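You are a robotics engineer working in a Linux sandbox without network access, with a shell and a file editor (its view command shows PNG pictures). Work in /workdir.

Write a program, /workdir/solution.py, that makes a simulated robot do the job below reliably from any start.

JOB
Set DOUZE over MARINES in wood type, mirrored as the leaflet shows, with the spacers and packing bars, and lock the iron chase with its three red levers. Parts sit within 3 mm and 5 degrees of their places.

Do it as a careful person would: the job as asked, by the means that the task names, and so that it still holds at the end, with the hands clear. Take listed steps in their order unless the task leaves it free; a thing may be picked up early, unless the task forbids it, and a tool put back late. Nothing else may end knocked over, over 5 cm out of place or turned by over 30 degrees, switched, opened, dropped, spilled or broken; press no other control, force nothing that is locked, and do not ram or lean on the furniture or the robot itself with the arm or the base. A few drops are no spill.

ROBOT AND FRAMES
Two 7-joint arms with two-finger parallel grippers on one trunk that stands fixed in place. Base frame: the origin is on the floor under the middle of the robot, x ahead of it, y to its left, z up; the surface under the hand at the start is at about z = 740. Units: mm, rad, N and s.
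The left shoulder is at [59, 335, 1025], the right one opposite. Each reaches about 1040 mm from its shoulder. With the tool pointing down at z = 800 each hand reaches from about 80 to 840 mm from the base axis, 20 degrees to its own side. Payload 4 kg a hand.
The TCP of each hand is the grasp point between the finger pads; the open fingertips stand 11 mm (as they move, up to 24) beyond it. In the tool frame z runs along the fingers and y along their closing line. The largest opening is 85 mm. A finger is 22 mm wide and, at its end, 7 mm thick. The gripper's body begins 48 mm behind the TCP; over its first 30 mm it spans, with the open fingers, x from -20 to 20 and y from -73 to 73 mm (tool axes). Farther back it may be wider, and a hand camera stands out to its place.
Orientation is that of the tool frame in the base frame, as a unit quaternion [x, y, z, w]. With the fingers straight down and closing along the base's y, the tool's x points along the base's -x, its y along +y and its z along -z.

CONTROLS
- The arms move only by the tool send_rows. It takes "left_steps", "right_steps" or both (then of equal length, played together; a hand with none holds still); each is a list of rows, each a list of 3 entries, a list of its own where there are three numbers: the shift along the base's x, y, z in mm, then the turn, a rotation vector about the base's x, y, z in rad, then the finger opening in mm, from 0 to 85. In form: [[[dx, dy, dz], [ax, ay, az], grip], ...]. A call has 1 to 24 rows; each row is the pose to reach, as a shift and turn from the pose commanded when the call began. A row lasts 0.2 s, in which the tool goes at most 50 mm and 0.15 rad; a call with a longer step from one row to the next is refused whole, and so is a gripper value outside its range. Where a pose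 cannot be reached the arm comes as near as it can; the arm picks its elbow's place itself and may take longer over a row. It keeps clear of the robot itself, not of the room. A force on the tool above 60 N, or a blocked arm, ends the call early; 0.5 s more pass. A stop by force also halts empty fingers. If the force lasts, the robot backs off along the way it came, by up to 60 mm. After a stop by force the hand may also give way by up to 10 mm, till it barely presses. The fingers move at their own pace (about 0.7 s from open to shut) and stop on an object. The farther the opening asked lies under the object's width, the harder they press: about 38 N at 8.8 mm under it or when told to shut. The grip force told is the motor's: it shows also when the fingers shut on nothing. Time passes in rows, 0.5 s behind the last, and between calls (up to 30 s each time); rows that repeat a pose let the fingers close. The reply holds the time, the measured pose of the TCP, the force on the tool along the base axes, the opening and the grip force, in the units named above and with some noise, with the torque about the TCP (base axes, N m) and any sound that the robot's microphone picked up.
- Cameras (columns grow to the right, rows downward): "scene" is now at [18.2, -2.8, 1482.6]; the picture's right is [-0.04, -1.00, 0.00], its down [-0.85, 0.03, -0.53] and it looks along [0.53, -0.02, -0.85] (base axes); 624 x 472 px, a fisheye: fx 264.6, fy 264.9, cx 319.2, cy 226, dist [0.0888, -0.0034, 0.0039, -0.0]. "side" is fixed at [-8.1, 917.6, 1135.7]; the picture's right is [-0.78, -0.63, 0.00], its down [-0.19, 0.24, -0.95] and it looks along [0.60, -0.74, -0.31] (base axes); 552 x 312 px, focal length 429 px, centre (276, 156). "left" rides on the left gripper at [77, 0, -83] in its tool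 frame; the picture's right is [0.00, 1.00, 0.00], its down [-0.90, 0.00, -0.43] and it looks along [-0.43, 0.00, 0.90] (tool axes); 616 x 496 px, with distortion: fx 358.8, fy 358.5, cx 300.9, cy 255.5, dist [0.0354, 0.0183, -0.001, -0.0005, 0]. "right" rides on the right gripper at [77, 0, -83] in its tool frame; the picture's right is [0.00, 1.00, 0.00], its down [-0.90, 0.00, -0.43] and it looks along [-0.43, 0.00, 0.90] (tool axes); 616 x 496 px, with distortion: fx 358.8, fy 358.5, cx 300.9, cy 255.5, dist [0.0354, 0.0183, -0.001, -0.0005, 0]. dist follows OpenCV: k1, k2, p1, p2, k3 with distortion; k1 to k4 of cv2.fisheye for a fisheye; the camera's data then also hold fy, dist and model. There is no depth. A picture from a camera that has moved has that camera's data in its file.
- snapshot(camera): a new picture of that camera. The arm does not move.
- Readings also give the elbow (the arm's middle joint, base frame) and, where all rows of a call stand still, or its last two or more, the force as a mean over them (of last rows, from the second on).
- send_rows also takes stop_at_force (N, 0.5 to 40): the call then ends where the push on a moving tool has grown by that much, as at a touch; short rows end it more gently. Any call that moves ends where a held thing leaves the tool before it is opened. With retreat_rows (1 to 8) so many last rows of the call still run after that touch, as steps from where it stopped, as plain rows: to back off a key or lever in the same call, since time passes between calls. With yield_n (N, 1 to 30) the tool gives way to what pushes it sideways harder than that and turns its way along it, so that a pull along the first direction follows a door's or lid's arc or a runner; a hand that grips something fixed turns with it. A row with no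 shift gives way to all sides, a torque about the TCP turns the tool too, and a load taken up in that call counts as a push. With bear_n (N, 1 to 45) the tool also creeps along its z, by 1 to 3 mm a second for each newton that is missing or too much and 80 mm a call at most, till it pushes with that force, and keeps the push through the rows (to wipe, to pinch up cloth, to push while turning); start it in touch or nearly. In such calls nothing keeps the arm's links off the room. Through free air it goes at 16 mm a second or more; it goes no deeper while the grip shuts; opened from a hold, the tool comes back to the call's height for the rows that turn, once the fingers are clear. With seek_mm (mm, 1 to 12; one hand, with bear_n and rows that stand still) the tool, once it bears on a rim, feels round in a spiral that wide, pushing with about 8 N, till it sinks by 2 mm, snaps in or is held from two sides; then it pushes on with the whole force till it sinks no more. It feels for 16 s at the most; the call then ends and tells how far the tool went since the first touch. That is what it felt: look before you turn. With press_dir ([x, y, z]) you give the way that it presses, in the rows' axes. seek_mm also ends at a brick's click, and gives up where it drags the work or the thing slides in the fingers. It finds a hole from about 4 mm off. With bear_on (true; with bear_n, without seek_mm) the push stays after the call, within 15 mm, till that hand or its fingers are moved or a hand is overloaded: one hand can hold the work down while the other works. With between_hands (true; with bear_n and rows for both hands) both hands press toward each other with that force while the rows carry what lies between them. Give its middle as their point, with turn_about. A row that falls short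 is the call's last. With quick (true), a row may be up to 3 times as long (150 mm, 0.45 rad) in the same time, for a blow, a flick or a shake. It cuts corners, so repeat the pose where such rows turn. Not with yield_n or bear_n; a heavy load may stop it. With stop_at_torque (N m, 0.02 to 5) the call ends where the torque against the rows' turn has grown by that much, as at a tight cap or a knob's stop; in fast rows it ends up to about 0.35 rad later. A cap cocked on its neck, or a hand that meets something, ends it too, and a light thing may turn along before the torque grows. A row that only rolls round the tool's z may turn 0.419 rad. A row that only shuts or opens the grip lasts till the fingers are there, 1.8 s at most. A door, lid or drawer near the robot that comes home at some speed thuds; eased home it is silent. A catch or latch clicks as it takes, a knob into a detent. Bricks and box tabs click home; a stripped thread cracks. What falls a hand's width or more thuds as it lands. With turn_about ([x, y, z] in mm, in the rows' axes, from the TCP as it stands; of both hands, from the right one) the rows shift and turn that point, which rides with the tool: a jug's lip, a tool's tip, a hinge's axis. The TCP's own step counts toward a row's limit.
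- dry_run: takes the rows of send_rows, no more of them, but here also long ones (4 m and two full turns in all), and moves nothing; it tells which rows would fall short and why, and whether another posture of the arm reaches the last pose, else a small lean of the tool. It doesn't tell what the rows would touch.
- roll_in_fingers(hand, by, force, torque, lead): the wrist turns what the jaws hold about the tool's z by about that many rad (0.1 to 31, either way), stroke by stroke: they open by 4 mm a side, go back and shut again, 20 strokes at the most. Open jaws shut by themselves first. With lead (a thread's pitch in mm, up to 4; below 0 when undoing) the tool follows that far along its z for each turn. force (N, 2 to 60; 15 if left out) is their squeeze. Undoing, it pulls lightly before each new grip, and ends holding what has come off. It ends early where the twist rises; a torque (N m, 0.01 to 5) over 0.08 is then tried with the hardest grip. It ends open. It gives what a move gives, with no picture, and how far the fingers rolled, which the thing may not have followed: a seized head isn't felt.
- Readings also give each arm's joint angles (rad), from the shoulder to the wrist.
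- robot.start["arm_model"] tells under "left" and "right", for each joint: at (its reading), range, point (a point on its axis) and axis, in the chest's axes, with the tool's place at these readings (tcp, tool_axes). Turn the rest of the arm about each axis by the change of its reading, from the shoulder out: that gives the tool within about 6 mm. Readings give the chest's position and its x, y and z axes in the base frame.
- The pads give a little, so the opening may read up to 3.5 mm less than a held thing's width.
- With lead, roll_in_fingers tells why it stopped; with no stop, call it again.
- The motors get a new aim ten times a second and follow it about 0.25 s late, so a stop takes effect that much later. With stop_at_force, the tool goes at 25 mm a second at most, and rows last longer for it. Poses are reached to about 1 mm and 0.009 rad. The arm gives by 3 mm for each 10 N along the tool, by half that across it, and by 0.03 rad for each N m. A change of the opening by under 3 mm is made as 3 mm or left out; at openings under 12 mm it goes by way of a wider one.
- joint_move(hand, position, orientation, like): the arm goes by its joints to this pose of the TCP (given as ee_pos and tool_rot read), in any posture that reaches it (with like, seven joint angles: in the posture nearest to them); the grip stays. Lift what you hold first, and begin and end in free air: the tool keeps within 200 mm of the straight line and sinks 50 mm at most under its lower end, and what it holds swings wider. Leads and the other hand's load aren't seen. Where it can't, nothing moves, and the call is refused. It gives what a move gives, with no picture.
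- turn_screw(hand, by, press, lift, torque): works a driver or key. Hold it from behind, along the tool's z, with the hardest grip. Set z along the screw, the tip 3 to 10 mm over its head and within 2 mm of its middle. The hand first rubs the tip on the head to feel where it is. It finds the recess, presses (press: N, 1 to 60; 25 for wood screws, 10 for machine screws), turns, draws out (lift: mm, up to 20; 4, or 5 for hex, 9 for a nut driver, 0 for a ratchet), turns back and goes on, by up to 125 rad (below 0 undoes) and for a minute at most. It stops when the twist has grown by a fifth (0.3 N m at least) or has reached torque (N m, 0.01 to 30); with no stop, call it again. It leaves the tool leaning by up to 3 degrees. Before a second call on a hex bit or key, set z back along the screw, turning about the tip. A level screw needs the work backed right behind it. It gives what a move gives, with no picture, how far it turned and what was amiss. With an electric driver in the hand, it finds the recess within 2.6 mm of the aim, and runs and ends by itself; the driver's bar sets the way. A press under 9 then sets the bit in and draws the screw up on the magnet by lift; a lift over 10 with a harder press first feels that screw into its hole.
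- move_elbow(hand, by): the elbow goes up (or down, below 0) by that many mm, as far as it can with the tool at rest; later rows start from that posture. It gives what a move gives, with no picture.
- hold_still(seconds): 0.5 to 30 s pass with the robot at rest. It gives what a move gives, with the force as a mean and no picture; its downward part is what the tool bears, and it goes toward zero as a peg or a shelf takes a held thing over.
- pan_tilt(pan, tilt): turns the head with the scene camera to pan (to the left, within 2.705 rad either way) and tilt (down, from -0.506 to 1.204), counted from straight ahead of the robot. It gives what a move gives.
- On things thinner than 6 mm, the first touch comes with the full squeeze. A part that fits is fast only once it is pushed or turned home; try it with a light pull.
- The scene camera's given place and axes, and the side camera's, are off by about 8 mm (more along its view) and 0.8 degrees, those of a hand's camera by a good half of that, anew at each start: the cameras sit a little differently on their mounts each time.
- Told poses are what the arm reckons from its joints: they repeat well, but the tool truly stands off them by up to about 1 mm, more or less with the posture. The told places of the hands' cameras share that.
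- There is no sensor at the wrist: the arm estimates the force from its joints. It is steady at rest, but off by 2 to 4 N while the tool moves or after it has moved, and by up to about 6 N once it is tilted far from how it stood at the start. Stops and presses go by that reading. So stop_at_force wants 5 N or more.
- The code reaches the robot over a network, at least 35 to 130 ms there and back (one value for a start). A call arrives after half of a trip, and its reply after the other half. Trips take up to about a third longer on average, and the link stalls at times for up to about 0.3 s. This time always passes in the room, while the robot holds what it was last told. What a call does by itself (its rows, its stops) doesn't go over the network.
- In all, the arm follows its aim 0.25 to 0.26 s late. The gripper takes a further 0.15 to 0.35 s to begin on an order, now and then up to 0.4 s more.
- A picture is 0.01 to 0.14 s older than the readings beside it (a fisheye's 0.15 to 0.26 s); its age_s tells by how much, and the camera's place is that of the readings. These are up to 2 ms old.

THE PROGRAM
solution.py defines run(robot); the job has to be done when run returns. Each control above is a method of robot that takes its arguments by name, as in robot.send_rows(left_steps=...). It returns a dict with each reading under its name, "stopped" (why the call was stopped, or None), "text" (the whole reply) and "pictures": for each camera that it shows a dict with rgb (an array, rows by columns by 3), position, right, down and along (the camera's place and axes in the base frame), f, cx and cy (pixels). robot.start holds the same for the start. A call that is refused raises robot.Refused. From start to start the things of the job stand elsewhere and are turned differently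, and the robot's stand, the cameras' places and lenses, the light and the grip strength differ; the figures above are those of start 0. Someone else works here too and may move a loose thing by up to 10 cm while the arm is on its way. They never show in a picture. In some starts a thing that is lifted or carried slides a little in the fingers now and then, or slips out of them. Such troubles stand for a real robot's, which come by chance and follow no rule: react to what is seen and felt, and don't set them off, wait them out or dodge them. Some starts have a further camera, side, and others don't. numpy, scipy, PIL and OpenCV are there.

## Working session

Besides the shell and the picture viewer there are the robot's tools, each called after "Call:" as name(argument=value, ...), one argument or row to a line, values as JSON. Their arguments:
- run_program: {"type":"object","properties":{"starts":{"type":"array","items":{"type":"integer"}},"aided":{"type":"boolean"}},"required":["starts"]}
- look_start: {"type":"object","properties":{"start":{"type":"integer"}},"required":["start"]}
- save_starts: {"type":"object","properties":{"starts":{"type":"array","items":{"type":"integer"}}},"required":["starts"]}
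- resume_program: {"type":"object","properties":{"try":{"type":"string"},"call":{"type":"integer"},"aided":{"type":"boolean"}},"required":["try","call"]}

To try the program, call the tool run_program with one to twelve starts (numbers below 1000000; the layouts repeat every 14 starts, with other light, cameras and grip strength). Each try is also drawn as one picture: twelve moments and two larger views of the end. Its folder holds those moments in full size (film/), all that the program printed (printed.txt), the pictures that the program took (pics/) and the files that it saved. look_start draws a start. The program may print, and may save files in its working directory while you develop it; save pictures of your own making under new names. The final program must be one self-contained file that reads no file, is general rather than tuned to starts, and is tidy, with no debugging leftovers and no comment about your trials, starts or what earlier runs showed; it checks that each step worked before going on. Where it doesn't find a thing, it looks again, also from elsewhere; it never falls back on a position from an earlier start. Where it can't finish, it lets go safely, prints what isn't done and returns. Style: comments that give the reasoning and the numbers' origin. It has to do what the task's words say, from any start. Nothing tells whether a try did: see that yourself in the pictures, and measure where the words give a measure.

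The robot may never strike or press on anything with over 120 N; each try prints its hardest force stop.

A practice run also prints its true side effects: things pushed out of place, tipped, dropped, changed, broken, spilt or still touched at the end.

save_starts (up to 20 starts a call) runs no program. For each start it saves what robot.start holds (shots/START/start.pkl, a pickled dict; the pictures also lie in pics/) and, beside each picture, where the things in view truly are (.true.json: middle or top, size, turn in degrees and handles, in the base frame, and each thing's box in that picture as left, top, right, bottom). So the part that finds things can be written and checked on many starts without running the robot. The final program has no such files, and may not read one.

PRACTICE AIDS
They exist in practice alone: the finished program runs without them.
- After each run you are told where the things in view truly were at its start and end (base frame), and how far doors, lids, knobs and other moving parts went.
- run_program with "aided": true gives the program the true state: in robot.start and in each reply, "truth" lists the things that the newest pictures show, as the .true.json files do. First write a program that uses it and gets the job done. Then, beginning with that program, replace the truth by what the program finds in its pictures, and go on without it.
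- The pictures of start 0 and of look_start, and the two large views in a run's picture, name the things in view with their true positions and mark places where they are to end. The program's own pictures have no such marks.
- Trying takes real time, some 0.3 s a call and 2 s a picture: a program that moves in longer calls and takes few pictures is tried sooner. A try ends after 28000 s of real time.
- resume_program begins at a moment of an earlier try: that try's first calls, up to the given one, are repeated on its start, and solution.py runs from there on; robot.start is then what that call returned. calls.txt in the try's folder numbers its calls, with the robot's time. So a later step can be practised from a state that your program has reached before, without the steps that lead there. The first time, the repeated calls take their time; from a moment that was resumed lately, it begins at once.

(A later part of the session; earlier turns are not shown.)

```bash
cd /workdir && cat src/i_job.py
```

```text
# ---------------------------------------------------------------------- the job

SIGHT = np.array([0.0, -0.2, 1.0]) / np.hypot(0.2, 1.0)     # in the picture, above the fingers
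FIELD = (0.65, 0.3)     # how far from there the picture is free, as tangents across and up


class Job:
    def __init__(self, robot):
        self.robot = robot
        self.arms = [Arm(robot, "left"), Arm(robot, "right")]
        self.bench = None
        self.focus = None       # where the part in work was last known to be

    # ------------------------------------------------------------ getting about

    def aloft(self, arm, pose):
        """The pose, lifted if need be until hand and load clear all that lies about."""
        lowest = apply(pose, arm.bulk())[:, 2].min()
        return raised(pose, max(self.bench.table_z + LIFT - lowest, 0))

    def go(self, arm, goal):
        """Straight up, and then over to the goal."""
        start = self.aloft(arm, arm.pose)
        climb = between(arm.pose, start, 12) if start[2, 3] > arm.pose[2, 3] + 2 else []
        arm.follow(climb + arm.route(start, goal, self.bench.things()))

    def park(self, arm):
        """Draw a hand back to its own side, out of the other's way and the head's view."""
        if apart(arm.rest, arm.pose) > 20:
            self.go(arm, arm.rest)

    def travel(self, arm, goal, grip=None):
        for other in self.arms:
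            if other is not arm:
                self.park(other)
        if grip is not None:
            # The fingers must not change their opening among the parts.
            if self.aloft(arm, arm.pose)[2, 3] > arm.pose[2, 3] + 18:
                arm.move((self.aloft(arm, arm.pose), 12))
            arm.grip = grip
        self.go(arm, goal)

    def look_at(self, target, distance, arms=None, yaws=None, extent=(), sidestep=0.0):
        """A picture of a spot, and of the points of its extent, from as nearly straight
        above as a hand can get. A sidestep twists the hand from where it is, for a
        second look from another side and out of the glare."""
        options, points = [], np.vstack([target, *extent])
        for arm in arms or self.arms:
            outward = np.arctan2(*(target - arm.shoulder)[1::-1])
            here = arm.posture(arm.pose)
            sight = arm.camera[:3, :3] @ SIGHT
            for yaw, lean in itertools.product(yaws or np.radians(np.arange(0, 360, 30)),
                                               np.radians((0, 12, 24, 36, 48, -15))):
                pose = turn(z=outward) @ turn(y=-lean) @ turn(z=yaw - outward) @ DOWN
                pose = shift(*target - apply(pose, arm.camera[:3, 3] + distance * sight)) @ pose
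                if arm.reaches(pose):
                    there = arm.posture(pose)
                    slant = np.arccos(-pose[2, :3] @ sight)
                    seen = apply(inverse(pose @ arm.camera), points)
                    outside = np.abs(seen[:, :2] / seen[:, 2:] - SIGHT[:2]) > FIELD
                    cost = (3 * max(slant, 0.3) + abs(lean) + 0.5 * abs(there[1]) + 2 * outside.any()
                            + (0.2 + sidestep / 2) * abs(abs(there[3] - here[3]) - sidestep)
                            + min(np.linalg.norm((pose - arm.pose)[:3, 3]), 300) / 600)
                    options.append((cost, arm, pose))
        for _, arm, pose in sorted(options, key=lambda option: option[0]):
            hand = apply(pose, arm.bulk())
            ray = np.linspace(apply(pose, arm.camera[:3, 3]), target, 12)
            if (hand[:, 2].min() > self.bench.table_z + LIFT - 7
                    and clearance(np.vstack([hand, ray]), self.bench.tall) > 15):
                self.travel(arm, pose)
                return arm.look()
        raise Setback("no hand can look at that spot")

    def look_at_parts(self, *parts, sidestep=0.0):
        corners = np.vstack([part.corners() for part in parts])
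        low, high = corners.min(0), corners.max(0)
        return self.look_at((low + high) / 2, 180 + 0.35 * max(np.linalg.norm(high - low) - 60, 0),
                            extent=corners, sidestep=sidestep)

    # ---------------------------------------------------------- finding the way

    def overview(self, pan=0.0, tilt=0.85):
        self.robot.pan_tilt(pan=pan, tilt=tilt)
        self.robot.hold_still(seconds=0.5)      # the head's pictures lag by a quarter second
        return View(self.robot.snapshot(camera="scene")["pictures"]["scene"])

    def find_fixtures(self):
        """What stands on the table, roughly, with the head's camera. Gives the spots
        that look like wood."""
        for arm in self.arms:
            arm.untangle()
        ahead = shift(680, -100, TABLE_Z + STONE_HEIGHT) @ turn(z=np.pi / 2)
        for pan, tilt in ((0.0, 0.85), (0.25, 0.95), (-0.25, 0.75)):
            view = self.overview(pan, tilt)
            chase, chase_score = Chase.find(view, ahead, (240, 320, 0.6))
            leaflet, leaflet_score = find_leaflet(view, chase)
            note("fixtures", chase.pose[:2, 3], chase_score, leaflet.centre, leaflet_score)
            if min(chase_score, leaflet_score) > 0.45:
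                spots, tall = find_patches(view, chase, leaflet)
                self.bench = Bench(chase, [leaflet, *tall])
                return np.reshape(spots, (-1, 3))
        raise Stuck("the chase and the leaflet were not found")

    def gauge(self, arm):
        """Seat a hand's camera and find the chase as this arm reckons it."""
        chase, views = self.bench.chase, []
        arm.grip = SHUT
        # Turning the hand tells the camera's shift from the chase's; looking from both
        # ends tells the camera's roll from the chase's turn.
        for degrees, distance, u, v in ((0, 280, 114, 64), (30, 220, 0, 110), (75, 230, 230, 110),
                                        (120, 240, 10, 40), (165, 220, 220, 50), (205, 240, 0, 110),
                                        (245, 220, 230, 100), (280, 240, 60, 70)):
            try:
                views.append(self.look_at(apply(chase.pose, [u, v, 0]), distance, [arm],
                                          [arm.sign * np.radians(degrees)]))
            except Setback:
                continue
        if len(views) < 4:
            raise Setback("too few views of the chase")
        found = Chase.find(views[0], chase.pose, (48, 48, 0.12))[0]
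        pose = calibrate(views, found.pose)[1]
        pose[2, 3] = self.touch_stone(arm, pose)
        arm.mount, pose, misfit = calibrate(views, pose)
        note(arm.side, len(views), arm.mount[:3, 3], rotation_vector(arm.mount) * 1000, pose[:3, 3],
             np.degrees(yaw_of(pose)), misfit)
        if misfit > 1.0:
            raise Setback("the pictures of the chase do not agree")
        arm.tint = Chase(pose).table_tint(views)
        return pose

    def touch_stone(self, arm, chase_pose):
        """The height of the stone, by a touch in the empty middle of the chase."""
        for lean, flip in itertools.product(np.radians((0, 8, 16, 24)), (np.pi, 0)):
            pose = turn(y=-lean) @ turn(z=flip) @ DOWN
            tips = apply(pose, hand_points(SHUT))[:, 2].min()
            pose = shift(*apply(chase_pose, [INNER[0] / 2 + 30 * arm.sign, 65, -tips])) @ pose
            if arm.reaches(pose, raised(pose, 50)):
                self.travel(arm, raised(pose, 50), SHUT)
                if not (arm.feel(8, (raised(pose, 4), 4)) or arm.feel(7, (raised(pose, -25), 1))):
                    raise Setback("the stone was not felt")
                return apply(arm.pose, hand_points(SHUT))[:, 2].min()
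        raise Stuck("the chase is out of reach")

    def get_bearings(self):
        spots = self.find_fixtures()
        poses = [self.persist(3, self.gauge, arm) for arm in self.arms]
        found = [Chase(pose) for pose in poses]
        chase = Chase(poses[0] @ about([INNER[0] / 2, INNER[1] / 2, 0],
                                       turn(z=wrap(yaw_of(poses[1]) - yaw_of(poses[0])) / 2)))
        for arm, own in zip(self.arms, found):
            arm.offset = chase.middle - own.middle
        # The head camera's error is much the same round the chase as at it.
        error = shift(*chase.middle - self.bench.chase.middle)
        self.bench = Bench(chase, [box.at(error @ box.pose) for box in self.bench.tall])
        return apply(error, spots)

    # -------------------------------------------------------- finding the parts

    def inspect(self, spot, distance, radius, **options):
        """Look at a spot, if a hand can, and note what lies round it."""
        bench = self.bench
        floor = bench.floor_under(spot)
        try:
            view = self.look_at(np.r_[spot[:2], floor + 10], distance, **options)
        except Setback as why:
            note("inspect", spot, why)
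            self.recover()
            return None
        if floor == bench.stone_z:
            bench.observe(view, floor, spot, radius)
        bench.observe(view, bench.table_z, spot, radius)
        return view

    def survey(self, spots, enough=lambda: False):
        """Look at all these spots, from right to left, from near enough to read a letter."""
        spots = spots[np.argsort(spots[:, 1])]
        around = np.array(list(itertools.product((-25, 25), (-25, 25), [0])))
        while len(spots) and not enough():
            aim = spots[np.linalg.norm(spots - spots[0], axis=1) < 150].mean(0)
            view = self.inspect(aim, 270, 280)
            if view is None or not view.shows(spots[0] + around).all():
                view = self.inspect(spots[0], 240, 280)
            spots = spots[1:]
            if view is not None and len(spots):
                spots = spots[~view.shows(spots[:, None] + around).all(1)
                              | (np.linalg.norm(spots - view.eye, axis=1) > 330)
                              | (view.sample(np.float32(view.outline(self.bench.tall)), spots) > 0)]
        self.clear_up(enough)

    def clear_up(self, enough):
        """Look closer, twice if need be, at whatever was not made out or only from afar."""
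        for sidestep in (0.0, 2.0):
            for box in sorted(self.bench.loose, key=lambda box: box.centre[1]):
                if not enough() and box in self.bench.loose and box.seen_from > (
                        0 if box.kind == "wood" else 360):
                    long = max(box.size) > 70 or box.seen_from == np.inf
                    self.inspect(box.centre, 270 if long else 200, 170,
                                 extent=box.corners(), sidestep=sidestep)

    def search(self, kind):
        """Look for a part: round where it last was, on the stone, and at last all over."""
        bench = self.bench

        def found():
            return any(box.kind == kind for box in bench.loose)
        middle = bench.chase.middle - 10 * UP
        if self.focus is not None:
            self.survey(self.focus[None], found)
            self.survey(self.focus + np.array([[0, -90, 0], [-90, 0, 0], [90, 0, 0], [0, 90, 0]]), found)
        if not found():
            self.inspect(middle, 260, 190)
        grid = middle + np.array(list(itertools.product(range(-360, 361, 90), range(-600, 601, 100), [0])))
        self.survey(np.array([spot for spot in grid if bench.chase.within_work_area(spot) and
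                              clearance(spot[None], bench.standing()) > 10]), found)
        if not found():
            raise Stuck(f"the {kind} was not found")

    def refit(self, view, part, least=GOOD_MATCH - 0.04):
        """Where a part lies by this picture, starting from where it should be; or None."""
        found, score = match(view, part, self.bench.clutter(part))
        if score < 0.93 or not part.slot:
            note("  refit", part.kind, score, (found.centre - part.centre)[:2],
                 np.degrees(wrap(yaw_of(found.pose) - yaw_of(part.pose))))
        return self.bench.swap(part, found) if score > least else None

    def right_way_round(self, view, part):
        """S and Z are nearly the same upside down (Z to 0.3 mm), so it may take more than
        one look until one way fits clearly better."""
        ways, lead = [part, part.at(part.pose @ HALF_TURN)], 0.0
        for looks in range(4):
            if looks:
                view = self.look_at_parts(part, sidestep=1.5)
            scores = [match(view, way, self.bench.clutter(part), (1.5, 0.4))[1] for way in ways]
            lead += scores[0] - scores[1]
            note("  sense", lead * 1000)
            if abs(lead) > 0.005:
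                break
        return self.bench.swap(part, ways[int(lead < 0)])

    # ------------------------------------------------------------ moving a part

    def take(self, transfer):
        """Grip a part. Gives its pose in the tool frame."""
        arm, part, pick = transfer.arm, transfer.part, transfer.pick
        if apart(raised(pick, HOVER), arm.pose) > 10 or arm.grip != transfer.opening:
            self.travel(arm, raised(pick, HOVER), transfer.opening)
        arm.move((raised(pick, 32), 25))
        if arm.feel(9, (raised(pick, 6), 4), (pick, 2)):
            raise Setback("the fingers met something on the way down")
        arm.set_grip(transfer.width - 12)       # 9 mm under the width gives the full grip
        note("  gripped", arm.side, transfer.width, arm.gap, (arm.pose - pick)[:3, 3])
        self.bench.swap(part, None)
        if not transfer.holds:
            arm.set_grip(transfer.opening)
            raise Setback(f"the fingers did not close on the {part.kind}")
        # The pads have centred the part between them and squared it up.
        hold = inverse(arm.pose) @ part.pose
        hold[:3, :3] = (inverse(pick) @ part.pose)[:3, :3]
        hold[1, 3] = 0
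        arm.load = apply(hold, box_points(part.size, 12.0))
        return hold

    def lower(self, transfer, place, inward=None):
        """Bring the held part over a place and down until it touches. Tells if it is down.

        A bar has only 3 mm to either side down there, but over the cams there is more
        room. So it comes in farther out, and nudges the type inward before it goes on."""
        arm, legs = transfer.arm, [(raised(place, 4), 4), (raised(place, -1), 1)]
        if inward is not None:
            legs = [(shift(*inward * way + (CAM_HEIGHT + 2) * UP) @ place, step)
                    for way, step in ((-3, 4), (2, 1), (0, 1))] + legs
        self.travel(arm, self.aloft(arm, legs[0][0]))
        if transfer.holds:
            arm.feel(8, *legs)
        note("  landed", bool(arm.reply["stopped"]), (arm.pose - place)[:3, 3], arm.force, arm.gap)
        if not transfer.holds:
            raise Setback(f"the {transfer.part.kind} slipped out")
        return arm.pose[2, 3] < place[2, 3] + 7

    def let_go(self, transfer, part):
        arm = transfer.arm
        arm.set_grip(transfer.width + RELEASE)
        arm.load = NO_LOAD
        self.bench.swap(None, part)
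        self.focus = part.centre
        arm.move((raised(arm.pose, 26), 7))

    def carry(self, transfer, slot=None):
        """Take a part and set it down; if that fails, put it back."""
        arm, landed = transfer.arm, transfer.landed
        note("  carry", arm.side, "direct" if slot else "shift", transfer.cost, transfer.opening,
             np.degrees(arm.posture(transfer.pick)[3:]), np.degrees(arm.posture(transfer.place)[3:]))
        hold = self.take(transfer)
        bar = slot and "bar" in slot.kind
        inward = -self.bench.chase.pose[:3, slot.slack().argmax()] if bar else None
        try:
            if not self.lower(transfer, landed.pose @ inverse(hold), inward):
                raise Setback("something lies where the part should go")
            if slot and not bar:
                self.sidle(arm, landed.at(arm.pose @ hold), slot)
        except Setback:
            self.focus = (arm.pose @ hold)[:3, 3]
            if transfer.holds:
                self.lower(transfer, transfer.pick)
                self.let_go(transfer, transfer.part)
            raise
        self.let_go(transfer, landed.at(shift(*(arm.pose @ hold - landed.pose)[:2, 3]) @ landed.pose))

    def sidle(self, arm, part, slot):
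        """Slide the held part over the stone until it touches what it is to lie against,
        on the side where no finger is in the way."""
        chase = self.bench.chase
        axis = int(abs(arm.pose[:3, 1] @ chase.pose[:3, 0]) > 0.7)
        way, direction = slot.error(chase, part)[0][axis], -chase.pose[:3, axis]
        nearly = shift(*direction * (way - 2.5))
        if way < 10 and min(part_room(self.bench, part.at(nearly @ part.pose), None), hand_room(
                self.bench, nearly @ arm.pose, arm.gap + RELEASE, self.bench.stone_z)) > 1:
            start = raised(arm.pose, 0.5)
            stopped = arm.feel(7, (shift(*direction * (way + 1.5)) @ start, 1.2))
            note("  sidled", way, stopped, (arm.pose - start)[:3, 3] @ direction, arm.force)
            # Let go under pressure, the part would spring away.
            arm.move((shift(*direction * -1.8) @ arm.pose, 1))

    def plan_fetching(self, parts, slot):
        """The next transfer that brings one of these parts nearer to its slot, and the slot
        if it gets there: else it goes to a better place, or a neighbour makes room."""
        bench, arms = self.bench, self.arms
        direct = [transfer for part in parts if (transfer := plan_setting(bench, arms, part, slot))]
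        if direct:
            return min(direct, key=lambda transfer: transfer.cost), slot

        def staging(bench, part):
            return plan_shifting(bench, arms, part, lambda option: plan_setting(
                bench.without(part), arms, option.landed, slot))
        for part in parts:
            if transfer := staging(bench, part):
                return transfer, None
        for part, other in itertools.product(parts, bench.loose):
            if other is not part and other.kind in NEEDED and clearance(part.surface(), [other]) < 30:
                freed = bench.without(other)
                if plan_setting(freed, arms, part, slot) or staging(freed, part):
                    if transfer := plan_shifting(bench, arms, other):
                        return transfer, None
        raise Setback(f"no way to take the {slot.kind}")

    def fetch(self, parts, slot):
        """Plan a transfer, check it by a close look just before, and carry it out."""
        transfer = self.plan_fetching(parts, slot)[0]
        arm, part = transfer.arm, transfer.part
        self.focus = part.centre
        self.travel(arm, raised(transfer.pick, HOVER), transfer.opening)
        view = arm.look()
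        if Window(view, part).share_shown() < 0.9:
            view = self.look_at_parts(part)
        self.bench.observe(view, self.bench.floor_under(part.centre), part.centre, 110)
        seen = next((box for box in self.bench.loose if box.kind == part.kind and overlap(box, part)), None)
        if not seen or not (checked := self.refit(view, seen)):
            self.bench.swap(seen, None)
            raise Setback(f"the {part.kind} is not where it was")
        if part.kind in ("S", "Z"):
            checked = self.right_way_round(view, checked)
        if part.kind == slot.kind:
            parts = [checked]
        else:
            parts = [box for box in self.bench.loose if box.kind == slot.kind]
        self.carry(*self.plan_fetching(parts, slot))

    def push(self, part, direction, distance, overshoot):
        push = plan_push(self.bench, self.arms, part, direction, distance)
        if not push:
            return False
        arm, self.focus = push.arm, part.centre
        self.travel(arm, raised(push.start, LIFT - STONE_HEIGHT), SHUT)
        if arm.feel(9, (raised(push.start, 5), 4), (push.start, 2)):
            raise Setback("the fingers met something on the way down")
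        stopped = arm.feel(10, (shift(*direction * max(push.distance - 4, 1)) @ push.start, 3),
                           (shift(*direction * (push.distance + overshoot)) @ push.start, 1))
        gone = (arm.pose - push.start)[:3, 3] @ direction
        note("  push", arm.side, direction[:2], distance, stopped, gone - push.distance, arm.force,
             np.degrees(arm.posture(push.start)[3:]))
        # Take the pressure off slowly and wholly before the fingers rise.
        back = shift(*-direction * (RUN_UP + 1)) @ arm.pose
        arm.move((back, 1.3), (back, 1), (raised(back, 26), 9))
        self.bench.swap(part, part.at(shift(*direction * min(gone - RUN_UP, distance)) @ part.pose))
        return True

    def measure(self, slots):
        """Look at the parts in these slots and note where they lie. Glare can spoil one
        picture, so a part counts as gone only after a second one from another side."""
        # Last set comes first: it is the likeliest to lie off, and it hides its neighbours.
        unseen = sorted((part for part in self.bench.parts if part.slot in slots),
                        key=lambda part: -SLOTS.index(part.slot))
        for sidestep in (0.0, 2.0):
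            view = self.look_at_parts(*unseen, sidestep=sidestep)
            unseen = [part for part in unseen if not self.refit(view, part, 0.86 if len(slots) == 1 else 0.75)]
            if not unseen:
                return [part for part in self.bench.parts if part.slot in slots]
        for part in unseen:
            self.bench.swap(part, None)
            self.focus = part.centre
        raise Setback(f"the {unseen[0].kind} is not where it was set")

    def close_up(self, slots):
        """Look and push by turns until the parts in these slots sit home. A push on the
        outermost part closes up those behind it too."""
        bench, chase = self.bench, self.bench.chase
        for pushes in range(5 + len(slots) // 3):
            faults = []
            for part in self.measure(slots):
                error, twist = part.slot.error(chase, part)
                # The measure is good to about 0.8 mm; after three pushes that is conceded.
                excess = (error + abs(twist) * np.divide(part.size[1::-1], 2) - part.slot.slack()
                          - 0.8 * (pushes >= 3))
                if len(slots) == 1 or excess.max() > 0: note("  off", part.kind, error, np.degrees(twist))
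                faults += [(excess[axis], part, axis, error) for axis in (0, 1) if excess[axis] > 0]
            faults.sort(key=lambda fault: -fault[0])
            # Pressed home while still far off the other way, a part would pivot on a corner.
            if not any(self.push(part, -chase.pose[:3, axis], max(error[axis], 0),
                                 2.0 if error[1 - axis] < 6 else -1.0) for _, part, axis, error in faults):
                break
        # Where no finger gets in, the bars and the cams will close up a few mm more.
        stubborn = [part.slot for excess, part, _, _ in faults if excess > 4]
        bench.parts = [replace(part, slot=None) if part.slot in stubborn else
                       part.at(part.slot.pose(chase)) if part.slot in slots else part for part in bench.parts]
        if stubborn:
            self.focus = stubborn[0].pose(chase)[:3, 3]
            raise Setback(f"the {stubborn[0].kind} does not go home")

    def set_part(self, slot):
        """One step toward filling a slot."""
        bench = self.bench
        if not any(box.kind == slot.kind for box in bench.loose):
            self.search(slot.kind)
        parts = [box for box in bench.loose if box.kind == slot.kind]
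        for part in parts:
            if slot.within_pushing(bench.chase, part):
                bench.swap(part, replace(part, slot=slot))
                return self.close_up([slot])
        return self.fetch(parts, slot)

    def open_slots(self):
        return [slot for slot in SLOTS if all(part.slot != slot for part in self.bench.parts)]

    def compose(self):
        """Fill the slots in their order. The whole forme is checked before each bar goes
        into its narrow place, after any setback, and at the end."""
        setbacks, steps, checked = Counter(), Counter(), None
        while True:
            missing = self.open_slots()
            slot = missing[0] if missing else None
            steps[slot] += 1
            if setbacks[slot] > 6 or steps[slot] > 25:
                raise Stuck(f"the {slot.kind if slot else 'forme'} cannot be brought home")
            try:
                if checked != len(missing) < len(SLOTS) and (not slot or "bar" in slot.kind or setbacks[slot]):
                    self.close_up(SLOTS)
                    checked = len(missing)
                elif slot:
                    if steps[slot] == 1: note("==", SLOTS.index(slot), slot.kind, max(a.reply["time_s"] for a in self.arms))
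                    self.set_part(slot)
                else:
                    return
            except Setback as why:
                note("SETBACK", why)
                setbacks[slot] += 1
                checked = None
                self.recover()
                self.inspect(self.focus, 250, 200)
                show(self.bench.loose)

    # ------------------------------------------------------------------ locking

    def swing(self, index):
        """Push a lever round with the shut fingertips until it goes no further."""
        chase = self.bench.chase
        arm, pose_at = plan_swing(self.bench, self.arms, index)
        pivot = inverse(chase.lever_frame(index, 0))

        def arc(start, end):
            return [pose_at(angle) for angle in np.linspace(start, end, int(abs(end - start) / 0.09) + 2)[1:]]

        def reached():
            here, there = (complex(*apply(pivot, pose[:3, 3])[:2]) for pose in (arm.pose, pose_at(aim)))
            return aim + np.angle(here / there)
        aim = chase.turned[index] - 0.2         # 6 mm short of the lever
        self.travel(arm, raised(pose_at(aim), 35), SHUT)
        if arm.feel(9, (pose_at(aim), 3)):
            raise Setback("the fingers met something on the way down")
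        # The arm gives by a degree for each 1.5 N, so it is aimed past the stop bit by bit.
        for goal in LEVER_SWING + np.radians((-6, 2, 8, 14, 20, 26)):
            before = reached()
            stop = arm.play(arc(aim, goal), pose_at(aim), stop_at_force=40)
            aim = goal
            note("  lever", index, arm.side, np.degrees(goal), np.degrees(reached()), arm.force, stop)
            if stop:
                aim = reached()
            if stop or np.linalg.norm(arm.force) > 42 or (
                    reached() > LEVER_SWING - 0.1 and reached() - before < np.radians(1.6)):
                break
        arm.play(arc(aim, reached() - 0.2), pose_at(aim))

    def read_levers(self):
        chase = self.bench.chase
        levers = [chase.lever(index, turned) for index in range(len(LEVERS)) for turned in (0, 1, 2)]
        view = self.look_at_parts(*levers)
        readings = [chase.read_lever(view, index) for index in range(len(LEVERS))]
        note("  levers", [(round(np.degrees(a), 1), round(r, 2)) for a, r in readings])
        chase.turned = [angle for angle, _ in readings]

    def lock(self):
        chase = self.bench.chase
        self.read_levers()
        for index in range(len(LEVERS)):
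            for _ in range(4):
                if chase.turned[index] > LEVER_SWING - np.radians(5):
                    break
                try:
                    self.swing(index)
                except Setback as why:
                    note("SETBACK", why)
                    self.recover()
                self.read_levers()
        self.proof(self.look_at_parts(*[part for part in self.bench.parts if part.slot]))

    def proof(self, view):
        chase = self.bench.chase
        out = []
        for part in [part for part in self.bench.parts if part.slot]:
            found, score = match(view, part, self.bench.clutter(part))
            error, twist = part.slot.error(chase, found)
            out.append(f"{part.kind[:5]} {score:.2f} {error[0]:.1f} {error[1]:.1f} {np.degrees(twist):.1f}")
        note("    proof", " | ".join(out))

    # --------------------------------------------------------------- after trouble

    def recover(self):
        """Get both hands empty and up, in a posture that can be planned from."""
        for arm in self.arms:
            if len(arm.load) and arm.gap > arm.grip + 3:
                arm.feel(8, (raised(arm.pose, self.bench.table_z - arm.pose[2, 3]), 3))
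                arm.set_grip(arm.gap + RELEASE)
            arm.load = NO_LOAD
            arm.play(between(arm.pose, self.aloft(arm, arm.pose), 8))
            if arm.tangled:
                arm.untangle()

    def persist(self, tries, step, *arguments):
        for attempt in range(tries):
            try:
                return step(*arguments)
            except Setback as why:
                note("SETBACK", why)
                self.recover()
                if attempt == tries - 1:
                    raise Stuck(str(why)) from why
```

```bash
cd /workdir && cat src/a_head.py src/c_geom.py src/f_arm.py src/g_bench.py src/z_dev.py
```

```text
"""Set DOUZE over MARINES in wood type and lock the chase.

The hand cameras are calibrated on the chase. Each part is found by matching its
drawn outline to the pictures, carried into the chase, set down a finger's
thickness short of its place and pushed home with the shut fingertips. Then the
three cam levers are swung to their stops.

Units are mm and rad. A pose is a 4 x 4 matrix. The chase's own frame has its
origin on the stone in the far right inner corner, u running left along the far
rail and v toward the robot. These are the directions "along the line" and "down
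the page" of the print, so in (u, v) the mirrored forme reads like ordinary text.
"""
import functools
import itertools
from collections import Counter
from dataclasses import dataclass, replace

import cv2
import numpy as np
from scipy.ndimage import map_coordinates
from scipy.optimize import least_squares
from scipy.spatial.transform import Rotation

# ------------------------------------------------------------------ the things

# Sizes of the chase, triangulated from hand camera pictures.
INNER = (227.5, 128.8)                  # clear space between the rails, along u and v
RAIL_WIDTH, RAIL_HEIGHT = 14.0, 12.0
STONE = (-35.4, 263.3, -30.4, 168.5)    # u from, u to, v from, v to
STONE_HEIGHT = 20.0
TABLE_Z = 740.0                         # as the task gives it; a touch refines it
WORK_AREA = (480.0, 660.0)              # half axes of the table's room round the chase

# Each lever's pivot (u, v) and its direction when open. The leaflet shows them
# locked a third of a turn further anticlockwise. The side one comes first: the
# lines must close up lengthwise before the other two pinch them.
LEVERS = (((207.0, 40.0), np.radians(-60)), ((44.5, 109.0), np.radians(30)),
          ((133.5, 109.0), np.radians(30)))
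LEVER_SWING = np.radians(120)
LEVER_LENGTH, LEVER_WIDTH, LEVER_TOP = 39.5, 6.0, 23.0
CAM_RADIUS, CAM_THROW, CAM_HEIGHT, POST_RADIUS = 12.5, 4.5, 12.5, 5.5

# The leaflet is a board that leans back behind the chase.
LEAFLET_WIDTH, LEAFLET_SLOPE, LEAFLET_LEAN = 426.0, 306.0, np.radians(30)

# Sizes along u, v and up. C and P lie on the table too and must be left alone.
LETTER_WIDTHS = dict(A=29, C=26, D=28, E=22, I=14, M=34, N=28, O=28, P=26, R=27, S=24,
                     U=26, Z=24)
SIZES = {letter: (width, 36, 23) for letter, width in LETTER_WIDTHS.items()}
SIZES.update({"spacer": (25, 36, 17), "strip": (178, 8, 17), "long bar": (178, 12, 17),
              "short bar": (12, 79, 17)})
RELIEF = 3.0                            # the inked face stands this high on its block


# -------------------------------------------------------------------- geometry

def shift(x=0.0, y=0.0, z=0.0):
    pose = np.eye(4)
    pose[:3, 3] = x, y, z
    return pose


def turn(x=0.0, y=0.0, z=0.0):
    """The pose for a rotation vector."""
    pose = np.eye(4)
    pose[:3, :3] = cv2.Rodrigues(np.array([x, y, z], float))[0]
    return pose


def inverse(pose):
    return np.linalg.inv(pose)


def apply(pose, points):
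    return np.asarray(points, float) @ pose[:3, :3].T + pose[:3, 3]


def rotation_vector(pose):
    return Rotation.from_matrix(pose[:3, :3]).as_rotvec()


def yaw_of(pose):
    return np.arctan2(pose[1, 0], pose[0, 0])


def wrap(angle):
    return (angle + np.pi) % (2 * np.pi) - np.pi


def apart(first, second):
    """How far two poses are from each other; a turn counts as at 100 mm from its axis."""
    return (np.linalg.norm((first - second)[:3, 3])
            + 100 * np.linalg.norm(rotation_vector(first @ inverse(second))))


def about(point, motion):
    """The motion, carried out about a point instead of the origin."""
    return shift(*point) @ motion @ shift(*-np.asarray(point))


CORNERS = np.array(list(itertools.product((-0.5, 0.5), repeat=3)))


@dataclass(eq=False)
class Box:
    """A loose part or an obstacle; its pose is that of its middle."""
    kind: str
    pose: np.ndarray
    size: tuple
    rounding: float = 0.0       # radius of the upright edges
    seen_from: float = np.inf   # distance of the camera that gave the pose
    slot: object = None         # its place in the forme, once it is set there

    @property
    def centre(self):
        return self.pose[:3, 3]

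    @property
    def height(self):
        return np.abs(self.pose[2, :3]) @ self.size

    @property
    def upright(self):
        """Letters must lie face up; the plain parts are alike either way up."""
        return (self.pose[2, 2] if self.kind in GLYPHS else abs(self.pose[2, 2])) > 0.9

    @property
    def bottom(self):
        return self.centre[2] - self.height / 2

    @property
    def top(self):
        return self.centre[2] + self.height / 2

    def at(self, pose):
        return replace(self, pose=pose)

    def corners(self):
        return apply(self.pose, CORNERS * self.size)

    def surface(self, spacing=4.0):
        """Points all over the faces."""
        return apply(self.pose, box_points(tuple(self.size), spacing))

    def distance(self, points):
        """Signed distance of each point from the surface."""
        beyond = np.abs((points - self.centre) @ self.pose[:3, :3]) - np.divide(self.size, 2)
        flat = beyond[:, :2] + self.rounding
        aside = (np.linalg.norm(np.maximum(flat, 0), axis=1) + np.minimum(flat.max(1), 0)
                 - self.rounding)
        above = beyond[:, 2]
        return (np.hypot(np.maximum(aside, 0), np.maximum(above, 0))
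                + np.minimum(np.maximum(aside, above), 0))


@functools.lru_cache(maxsize=None)
def box_points(size, spacing):
    axes = [np.linspace(-s / 2, s / 2, int(np.ceil(s / spacing)) + 1) for s in size]
    grid = np.stack(np.meshgrid(*axes), -1).reshape(-1, 3)
    return grid[np.isclose(np.abs(grid), np.divide(size, 2)).any(1)]


def span(kind, frame, xs, ys, zs, rounding=0.0):
    """The box between given limits along a frame's axes."""
    limits = np.array([xs, ys, zs], float)
    return Box(kind, frame @ shift(*limits.mean(1)), tuple(np.ptp(limits, axis=1)), rounding)


def part_at(kind, pose):
    return Box(kind, pose, SIZES[kind])


def clearance(points, obstacles):
    """The least distance from any point to any obstacle, up to 50 mm."""
    low, high = points.min(0), points.max(0)
    least = 50.0
    for box in obstacles:
        reach = np.abs(box.pose[:3, :3]) @ box.size / 2
        if np.maximum(box.centre - reach - high, low - box.centre - reach).max() < least:
            least = min(least, box.distance(points).min())
    return least


def overlap(first, second):
    """Whether two boxes lie so far into each other that they cannot be two things."""
    return min(first.distance(second.surface(6.0)).min(), second.distance(first.surface(6.0)).min(),
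               first.distance(second.centre[None])[0] - 6) < -3.5


# --------------------------------------------------------------------- the hand

PAD_WIDTH, PAD_THICKNESS = 22.0, 7.0
FINGER_THICKNESS = 13.0     # with the link behind the pad, from 6 mm above the tip on
OPEN, SHUT = 85.0, 0.0
DOWN = turn(y=np.pi)        # fingers straight down, closing along y


def tip_reach(gap):
    """How far the fingertips stand beyond the TCP. They swing on 57 mm links, from
    11 mm when open to the 24.4 mm that a touch on the table gives when shut."""
    return np.sqrt(57.15 ** 2 - (gap / 2 - 4.9) ** 2) - 32.5


@functools.lru_cache(maxsize=None)
def finger_boxes(gap):
    """Pads, links and knuckles in the tool frame, as the other hand's camera shows them."""
    tip, inner, here = tip_reach(gap), gap / 2, np.eye(4)
    boxes = []
    for side in (-1, 1):
        for kind, half, across, along in (
                ("pad", PAD_WIDTH / 2, (inner, inner + PAD_THICKNESS), (tip - 38, tip)),
                ("link", 7.5, (inner + PAD_THICKNESS, inner + FINGER_THICKNESS),
                 (tip - 44, tip - 6)),
                ("knuckle", 15, (inner, inner + 33), (tip - 62, tip - 42)),
                ("crank", 20, (0, 62 + gap / 8), (-78, min(tip - 60, -48)))):
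            boxes.append(span(kind, here, (-half, half), np.multiply(side, across), along))
    return boxes


@functools.lru_cache(maxsize=None)
def hand_points(gap):
    """Points on the whole hand up to the wrist joint, in the tool frame."""
    here = np.eye(4)
    body = (span("camera", here, (-56, 102), (-24, 24), (-125, -78)),
            span("flange", here, (-45, 90), (-45, 45), (-185, -125)),
            span("wrist", here, (-50, 50), (-50, 50), (-360, -185)))
    fine = [box.surface(3.0 if box.kind in ("pad", "link") else 9.0) for box in finger_boxes(gap)]
    return np.vstack(fine + [box.surface(16.0) for box in body])


# --------------------------------------------------------------------- the arms

class Setback(Exception):
    """A step did not work; look again and try anew."""


class Stuck(Exception):
    """The job cannot be finished."""


# From the arm model: the two long links, and wrist joint to TCP.
UPPER_ARM, FOREARM, HAND_LENGTH = 420.8, 314.3, 309.5
# What dry runs allow with the elbow where the arm puts it, less a little: the wrist's
# distance from the shoulder, its bend, and the hand's twist from the arm's bearing.
STRETCH = (300.0, 716.0)
MOST_BEND = 1.85
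TWIST = np.radians((8.0, 320.0))
# At rest an arm is drawn back to its side with the elbow up and a little out.
REST = (400.0, 0.35, TABLE_Z + 280, np.pi / 4)      # as a posture, see Arm
REST_JOINTS = [-0.9, 0.4, -0.65, 1.55, 0.25, 1.3, 2.3]
ROW_SHIFT, ROW_TURN = 45.0, 0.14        # just under what a row may do
NO_LOAD = np.zeros((0, 3))
ROWS_A_CALL = 22                        # keeps a call's whole turn under half a circle


def between(start, goal, step=ROW_SHIFT):
    """Poses along the straight way, no more than a step apart."""
    way = goal[:3, 3] - start[:3, 3]
    swing = rotation_vector(goal @ inverse(start))
    count = int(max(np.linalg.norm(way) / step, np.linalg.norm(swing) / ROW_TURN)) + 1
    return [shift(*way * share) @ about(start[:3, 3], turn(*swing * share)) @ start
            for share in np.arange(1, count + 1) / count]


def through(start, *legs):
    """Poses along straight legs, each given as its goal and its step."""
    poses = [start]
    for goal, step in legs:
        poses += between(poses[-1], goal, step)
    return poses[1:]


def raised(pose, height):
    return shift(z=height) @ pose


class Arm:
    """One arm with its hand and camera. Poses are those of the TCP."""

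    def __init__(self, robot, side):
        self.robot, self.side = robot, side
        self.sign = 1 if side == "left" else -1
        start = robot.start
        joints = np.array(start["arm_model"][side]["point"])
        self.shoulder = start["chest position"] + np.r_[joints[0, :2], joints[1, 2]]
        self.offset = np.zeros(3)       # true place less told place
        self.mount = np.eye(4)          # the camera's true seat in its told frame
        self.tint = None
        self.tangled = True             # until it is in a known posture and where it was sent
        self.grip = OPEN
        self.load = NO_LOAD             # points on what the hand holds, in the tool frame
        self.read(start)
        self.camera = inverse(self.pose) @ View(start["pictures"][side]).told

    def read(self, reply):
        self.reply = reply
        self.gap = reply[f"{self.side}_finger_gap"]
        self.force = np.array(reply[f"{self.side}_ft_force"])

    @property
    def pose(self):
        pose = shift(*self.reply[f"{self.side}_ee_pos"] + self.offset)
        pose[:3, :3] = Rotation.from_quat(self.reply[f"{self.side}_tool_rot"]).as_matrix()
        return pose

    def look(self):
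        picture = self.robot.snapshot(camera=self.side)["pictures"][self.side]
        picture = dict(picture, position=picture["position"] + self.offset)
        return View(picture, self.tint, self.mount, self.pose, self.gap)

    # A posture is a pose in terms of the arm: the wrist's distance and bearing from the
    # shoulder, the TCP's height, the hand's twist, and its lean in its own turned axes.
    # The way between two reachable postures is reachable too, and it keeps a held
    # part level.

    def posture(self, pose):
        wrist = pose[:3, 3] - HAND_LENGTH * pose[:3, 2] - self.shoulder
        bearing = np.arctan2(wrist[1], wrist[0])
        hinge = np.cross([0, 0, -1.0], pose[:3, 2])
        lean = hinge * np.arccos(np.clip(-pose[2, 2], -1, 1)) / max(np.linalg.norm(hinge), 1e-9)
        yaw = yaw_of(turn(*-lean) @ pose @ DOWN)
        twist = wrap(self.sign * (yaw - bearing) - TWIST.mean()) + TWIST.mean()
        return np.array([np.hypot(*wrist[:2]), bearing, pose[2, 3], twist,
                         *apply(turn(z=-yaw), lean)[:2]])

    def pose_in(self, posture):
        radius, bearing, height, twist, *lean = posture
        pose = turn(z=bearing + self.sign * twist) @ turn(*lean) @ DOWN
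        wrist = self.shoulder + radius * np.array([np.cos(bearing), np.sin(bearing), 0])
        return shift(*(wrist + HAND_LENGTH * pose[:3, 2])[:2], height) @ pose

    def reaches(self, *poses):
        for pose in poses:
            wrist = pose[:3, 3] - HAND_LENGTH * pose[:3, 2] - self.shoulder
            stretch = np.linalg.norm(wrist)
            _, bearing, _, twist, _, _ = self.posture(pose)
            if not (STRETCH[0] < stretch < STRETCH[1] and TWIST[0] < twist < TWIST[1]
                    and -1.3 < self.sign * bearing < 1.4):
                return False
            slope = np.arcsin(wrist[2] / stretch) - np.arccos(
                (FOREARM ** 2 + stretch ** 2 - UPPER_ARM ** 2) / (2 * FOREARM * stretch))
            forearm = turn(z=bearing) @ turn(y=-slope)
            if np.arccos(forearm[:3, 0] @ pose[:3, 2]) > MOST_BEND:
                return False
        return True

    def bulk(self):
        """Points on the hand and on what it holds, in the tool frame."""
        return np.vstack([hand_points(round(self.grip))[::7], self.load])

    def route(self, start, goal, obstacles):
        """Poses from start to goal that keep clear: directly, or else with the wrist drawn
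        in to some distance and the hand lifted while it swings across."""
        points = self.bulk()
        first, last = self.posture(start), self.posture(goal)
        room = min(12.0, *(clearance(apply(end, points), obstacles) - 1 for end in (start, goal)))
        for radius, lift in itertools.product((STRETCH[1], 560, 480, 400, 320), (0, 60, 130)):
            corners = [np.r_[min(end[0], radius), end[1], end[2] + lift, end[3:]] for end in (first, last)]
            path = [start]
            for begin, end in itertools.pairwise([first, *corners, last]):
                count = int(np.abs((end - begin) * [1, 700, 1, 300, 300, 300]).max() / 6)
                for pose in map(self.pose_in, np.linspace(begin, end, count)):
                    if (np.linalg.norm((pose - path[-1])[:3, 3]) > 0.8 * ROW_SHIFT or np.trace(
                            pose[:3, :3] @ path[-1][:3, :3].T) < 1 + 2 * np.cos(0.75 * ROW_TURN)):
                        path.append(pose)
            if self.reaches(*path[2:]) and all(
                    clearance(apply(pose, points), obstacles) > room for pose in path[1:]):
                return through(start, *((pose, ROW_SHIFT) for pose in [*path[1:], goal]))
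        raise Setback("no clear way for the hand")

    @property
    def rest(self):
        return self.pose_in([REST[0], self.sign * REST[1], *REST[2:], 0, 0])

    def untangle(self):
        """To rest by the joints, in the one posture that the reach above holds for."""
        self.read(self.robot.joint_move(
            hand=self.side, position=(self.rest[:3, 3] - self.offset).tolist(),
            orientation=Rotation.from_matrix(self.rest[:3, :3]).as_quat().tolist(), like=REST_JOINTS))
        self.tangled = False

    def play(self, poses, aim=None, **options):
        """Go through the poses. Gives the reason if the robot stopped on the way.

        Rows count from the pose last commanded. The measured one stands in for it,
        unless the hand is straining toward an aim."""
        for first in range(0, len(poses), ROWS_A_CALL):
            last, rows = self.pose if aim is None else aim, []
            for pose in poses[first:first + ROWS_A_CALL]:
                rows.append([(pose - last)[:3, 3].tolist(),
                             rotation_vector(pose @ inverse(last)).tolist(), float(self.grip)])
            self.read(self.robot.send_rows(**{f"{self.side}_steps": rows}, **options))
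            if self.reply["stopped"]:
                return self.reply["stopped"]
            if aim is not None:
                aim = pose
            elif apart(self.pose, pose) > 16:
                self.tangled = True
                return "the arm fell short"
        return None

    def follow(self, poses):
        """A way through free air. The last pose is held, so that the hand comes to rest."""
        stop = self.play([*poses, poses[-1]])
        if stop:
            raise Setback(stop)

    def move(self, *legs):
        self.follow(through(self.pose, *legs))

    def feel(self, force, *legs):
        """Go on until the push has grown by that force. Tells whether it did.

        A stop takes a little over a row to act, and each mm beyond a touch adds 3 to
        7 N, so short steps make a gentle touch."""
        stop = self.play(through(self.pose, *legs), stop_at_force=force)
        if stop and "force" not in stop and "blocked" not in stop:
            raise Setback(stop)
        return bool(stop)

    def set_grip(self, grip):
        self.grip = float(np.clip(grip, SHUT, OPEN))
        self.play([self.pose])

# ---------------------------------------------------------- what lies on the table

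class Bench:
    """All that is known of the table: what stands, what lies loose and what is set."""

    def __init__(self, chase, tall, parts=()):
        self.chase, self.tall, self.parts = chase, tall, list(parts)

    @property
    def loose(self):
        return [part for part in self.parts if not part.slot]

    @property
    def table_z(self):
        return self.chase.pose[2, 3] - STONE_HEIGHT

    @property
    def stone_z(self):
        return self.chase.pose[2, 3]

    def floor_under(self, point):
        on_stone = self.chase.stone().distance(np.array([[*point[:2], self.table_z + 10]]))[0] < 0
        return self.stone_z if on_stone else self.table_z

    def standing(self):
        return [*self.tall, self.chase.stone(), *self.chase.ironwork()]

    def things(self, without=None):
        return [box for box in self.standing() + self.parts if box is not without]

    def obstacles(self, floor, without=None):
        """What stands higher than a floor."""
        return [box for box in self.things(without) if box.top > floor + 1]

    def clutter(self, without=None):
        """What could hide a part or be taken for its wood."""
        return [box for box in self.things(without) if box.kind not in ("stone", "rail", "cam", "post")]

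    def without(self, part):
        return Bench(self.chase, self.tall, [box for box in self.parts if box is not part])

    def swap(self, old, new):
        self.parts = [box for box in self.parts if box is not old] + ([new] if new else [])
        return new

    def observe(self, view, floor, centre, radius):
        """Bring what is known of the table or the stone round a spot up to date."""
        here = [box for box in self.loose if self.floor_under(box.centre) == floor]
        known = [box for box in (self.things() if floor == self.table_z else self.clutter())
                 if box not in here]
        hidden = np.float32(view.outline(known))
        for old in here:
            top = old.surface(5.0)
            top = top[top[:, 2] > old.centre[2]]
            if (view.shows(top).all() and not view.sample(hidden, top).any()
                    and view.sample(view.wood, top).mean() < 0.12):
                self.swap(old, None)
        parts, strays = find_parts(view, floor, known, centre, radius)
        for new in parts + strays:
            if self.floor_under(new.centre) != floor or not self.chase.within_work_area(new.centre):
                continue
            rivals = [old for old in self.loose if old in here and overlap(old, new)]
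            # A nearer look counts for more, as long as this picture does not gainsay it.
            if not any(old.kind != "wood" and (new.kind == "wood" or old.seen_from < 0.8 * new.seen_from)
                       and (new.seen_from == np.inf or Window(view, old).likeness(old.pose) > 0.6)
                       for old in rivals):
                self.parts = [box for box in self.parts if box not in rivals] + [new]


import pickle, time, os, copy
np.set_printoptions(precision=2, suppress=True, linewidth=160)
NOTES = open('notes.txt', 'w') if 'run_path' in __name__ else __import__('sys').stdout
CALLS = [0]
TEXTS = open('texts.txt' if 'run_path' in __name__ else '/dev/null', 'w')
def note(*a):
    print(*[round(float(x), 2) if isinstance(x, (float, np.floating)) else x for x in a], f'#{len(LOG) - 1} c{CALLS[0]}', file=NOTES, flush=True)

LOG = []
_look = Arm.look
def look(self):
    v = _look(self)
    LOG.append(dict(side=self.side, pose=self.pose, gap=self.gap, offset=self.offset.copy(), mount=self.mount, tint=self.tint, told=v.told))
    return v
Arm.look = look

class Counted:
    def __init__(s, r): s.r, s.start, s.Refused = r, r.start, r.Refused
    def __getattr__(s, name):
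        def call(**k):
            CALLS[0] += 1
            out = getattr(s.r, name)(**k)
            text = out.get("text", "")
            TEXTS.write(f"--- {CALLS[0]} {name} " + " ".join(f"{a}={b[-1] if a.endswith('steps') else b} ({len(b) if a.endswith('steps') else ''})" for a, b in k.items()) + "\n" + text + "\n"); TEXTS.flush()
            if (out.get("stopped") and "as was asked" not in out["stopped"]) or "sound" in text.lower() or "heard" in text.lower():
                note("    REPLY", out.get("stopped"), "|", [l for l in text.splitlines() if "sound" in l.lower() or "heard" in l.lower()])
            return out
        return call

def show(boxes):
    note(" | ".join(f"{b.kind} {b.centre[0]:.1f} {b.centre[1]:.1f} {np.degrees(yaw_of(b.pose)):.0f} @{b.seen_from:.0f}" for b in sorted(boxes, key=lambda b: b.kind)))

def run(robot):
    robot = Counted(robot); t0 = time.time()
    job = Job(robot)
    try:
        spots = job.get_bearings()
        job.survey(spots)
        show(job.bench.loose)
        job.compose()
        job.lock()
        for arm in job.arms:
            job.park(arm)
    except Exception as why:
        import traceback
        traceback.print_exc(file=NOTES); print("FAILED", repr(why))
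    finally:
        note("END real", time.time() - t0, "cpu", time.process_time())
        b = job.bench
        keep = lambda x: {k: v for k, v in vars(x).items() if k != "slot"}
        pickle.dump(dict(log=LOG, chase=b.chase.pose, tall=[keep(x) for x in b.tall], loose=[keep(x) for x in b.loose],
                         arms={a.side: (a.mount, a.tint, a.offset) for a in job.arms}), open("log.pkl", "wb"))
```

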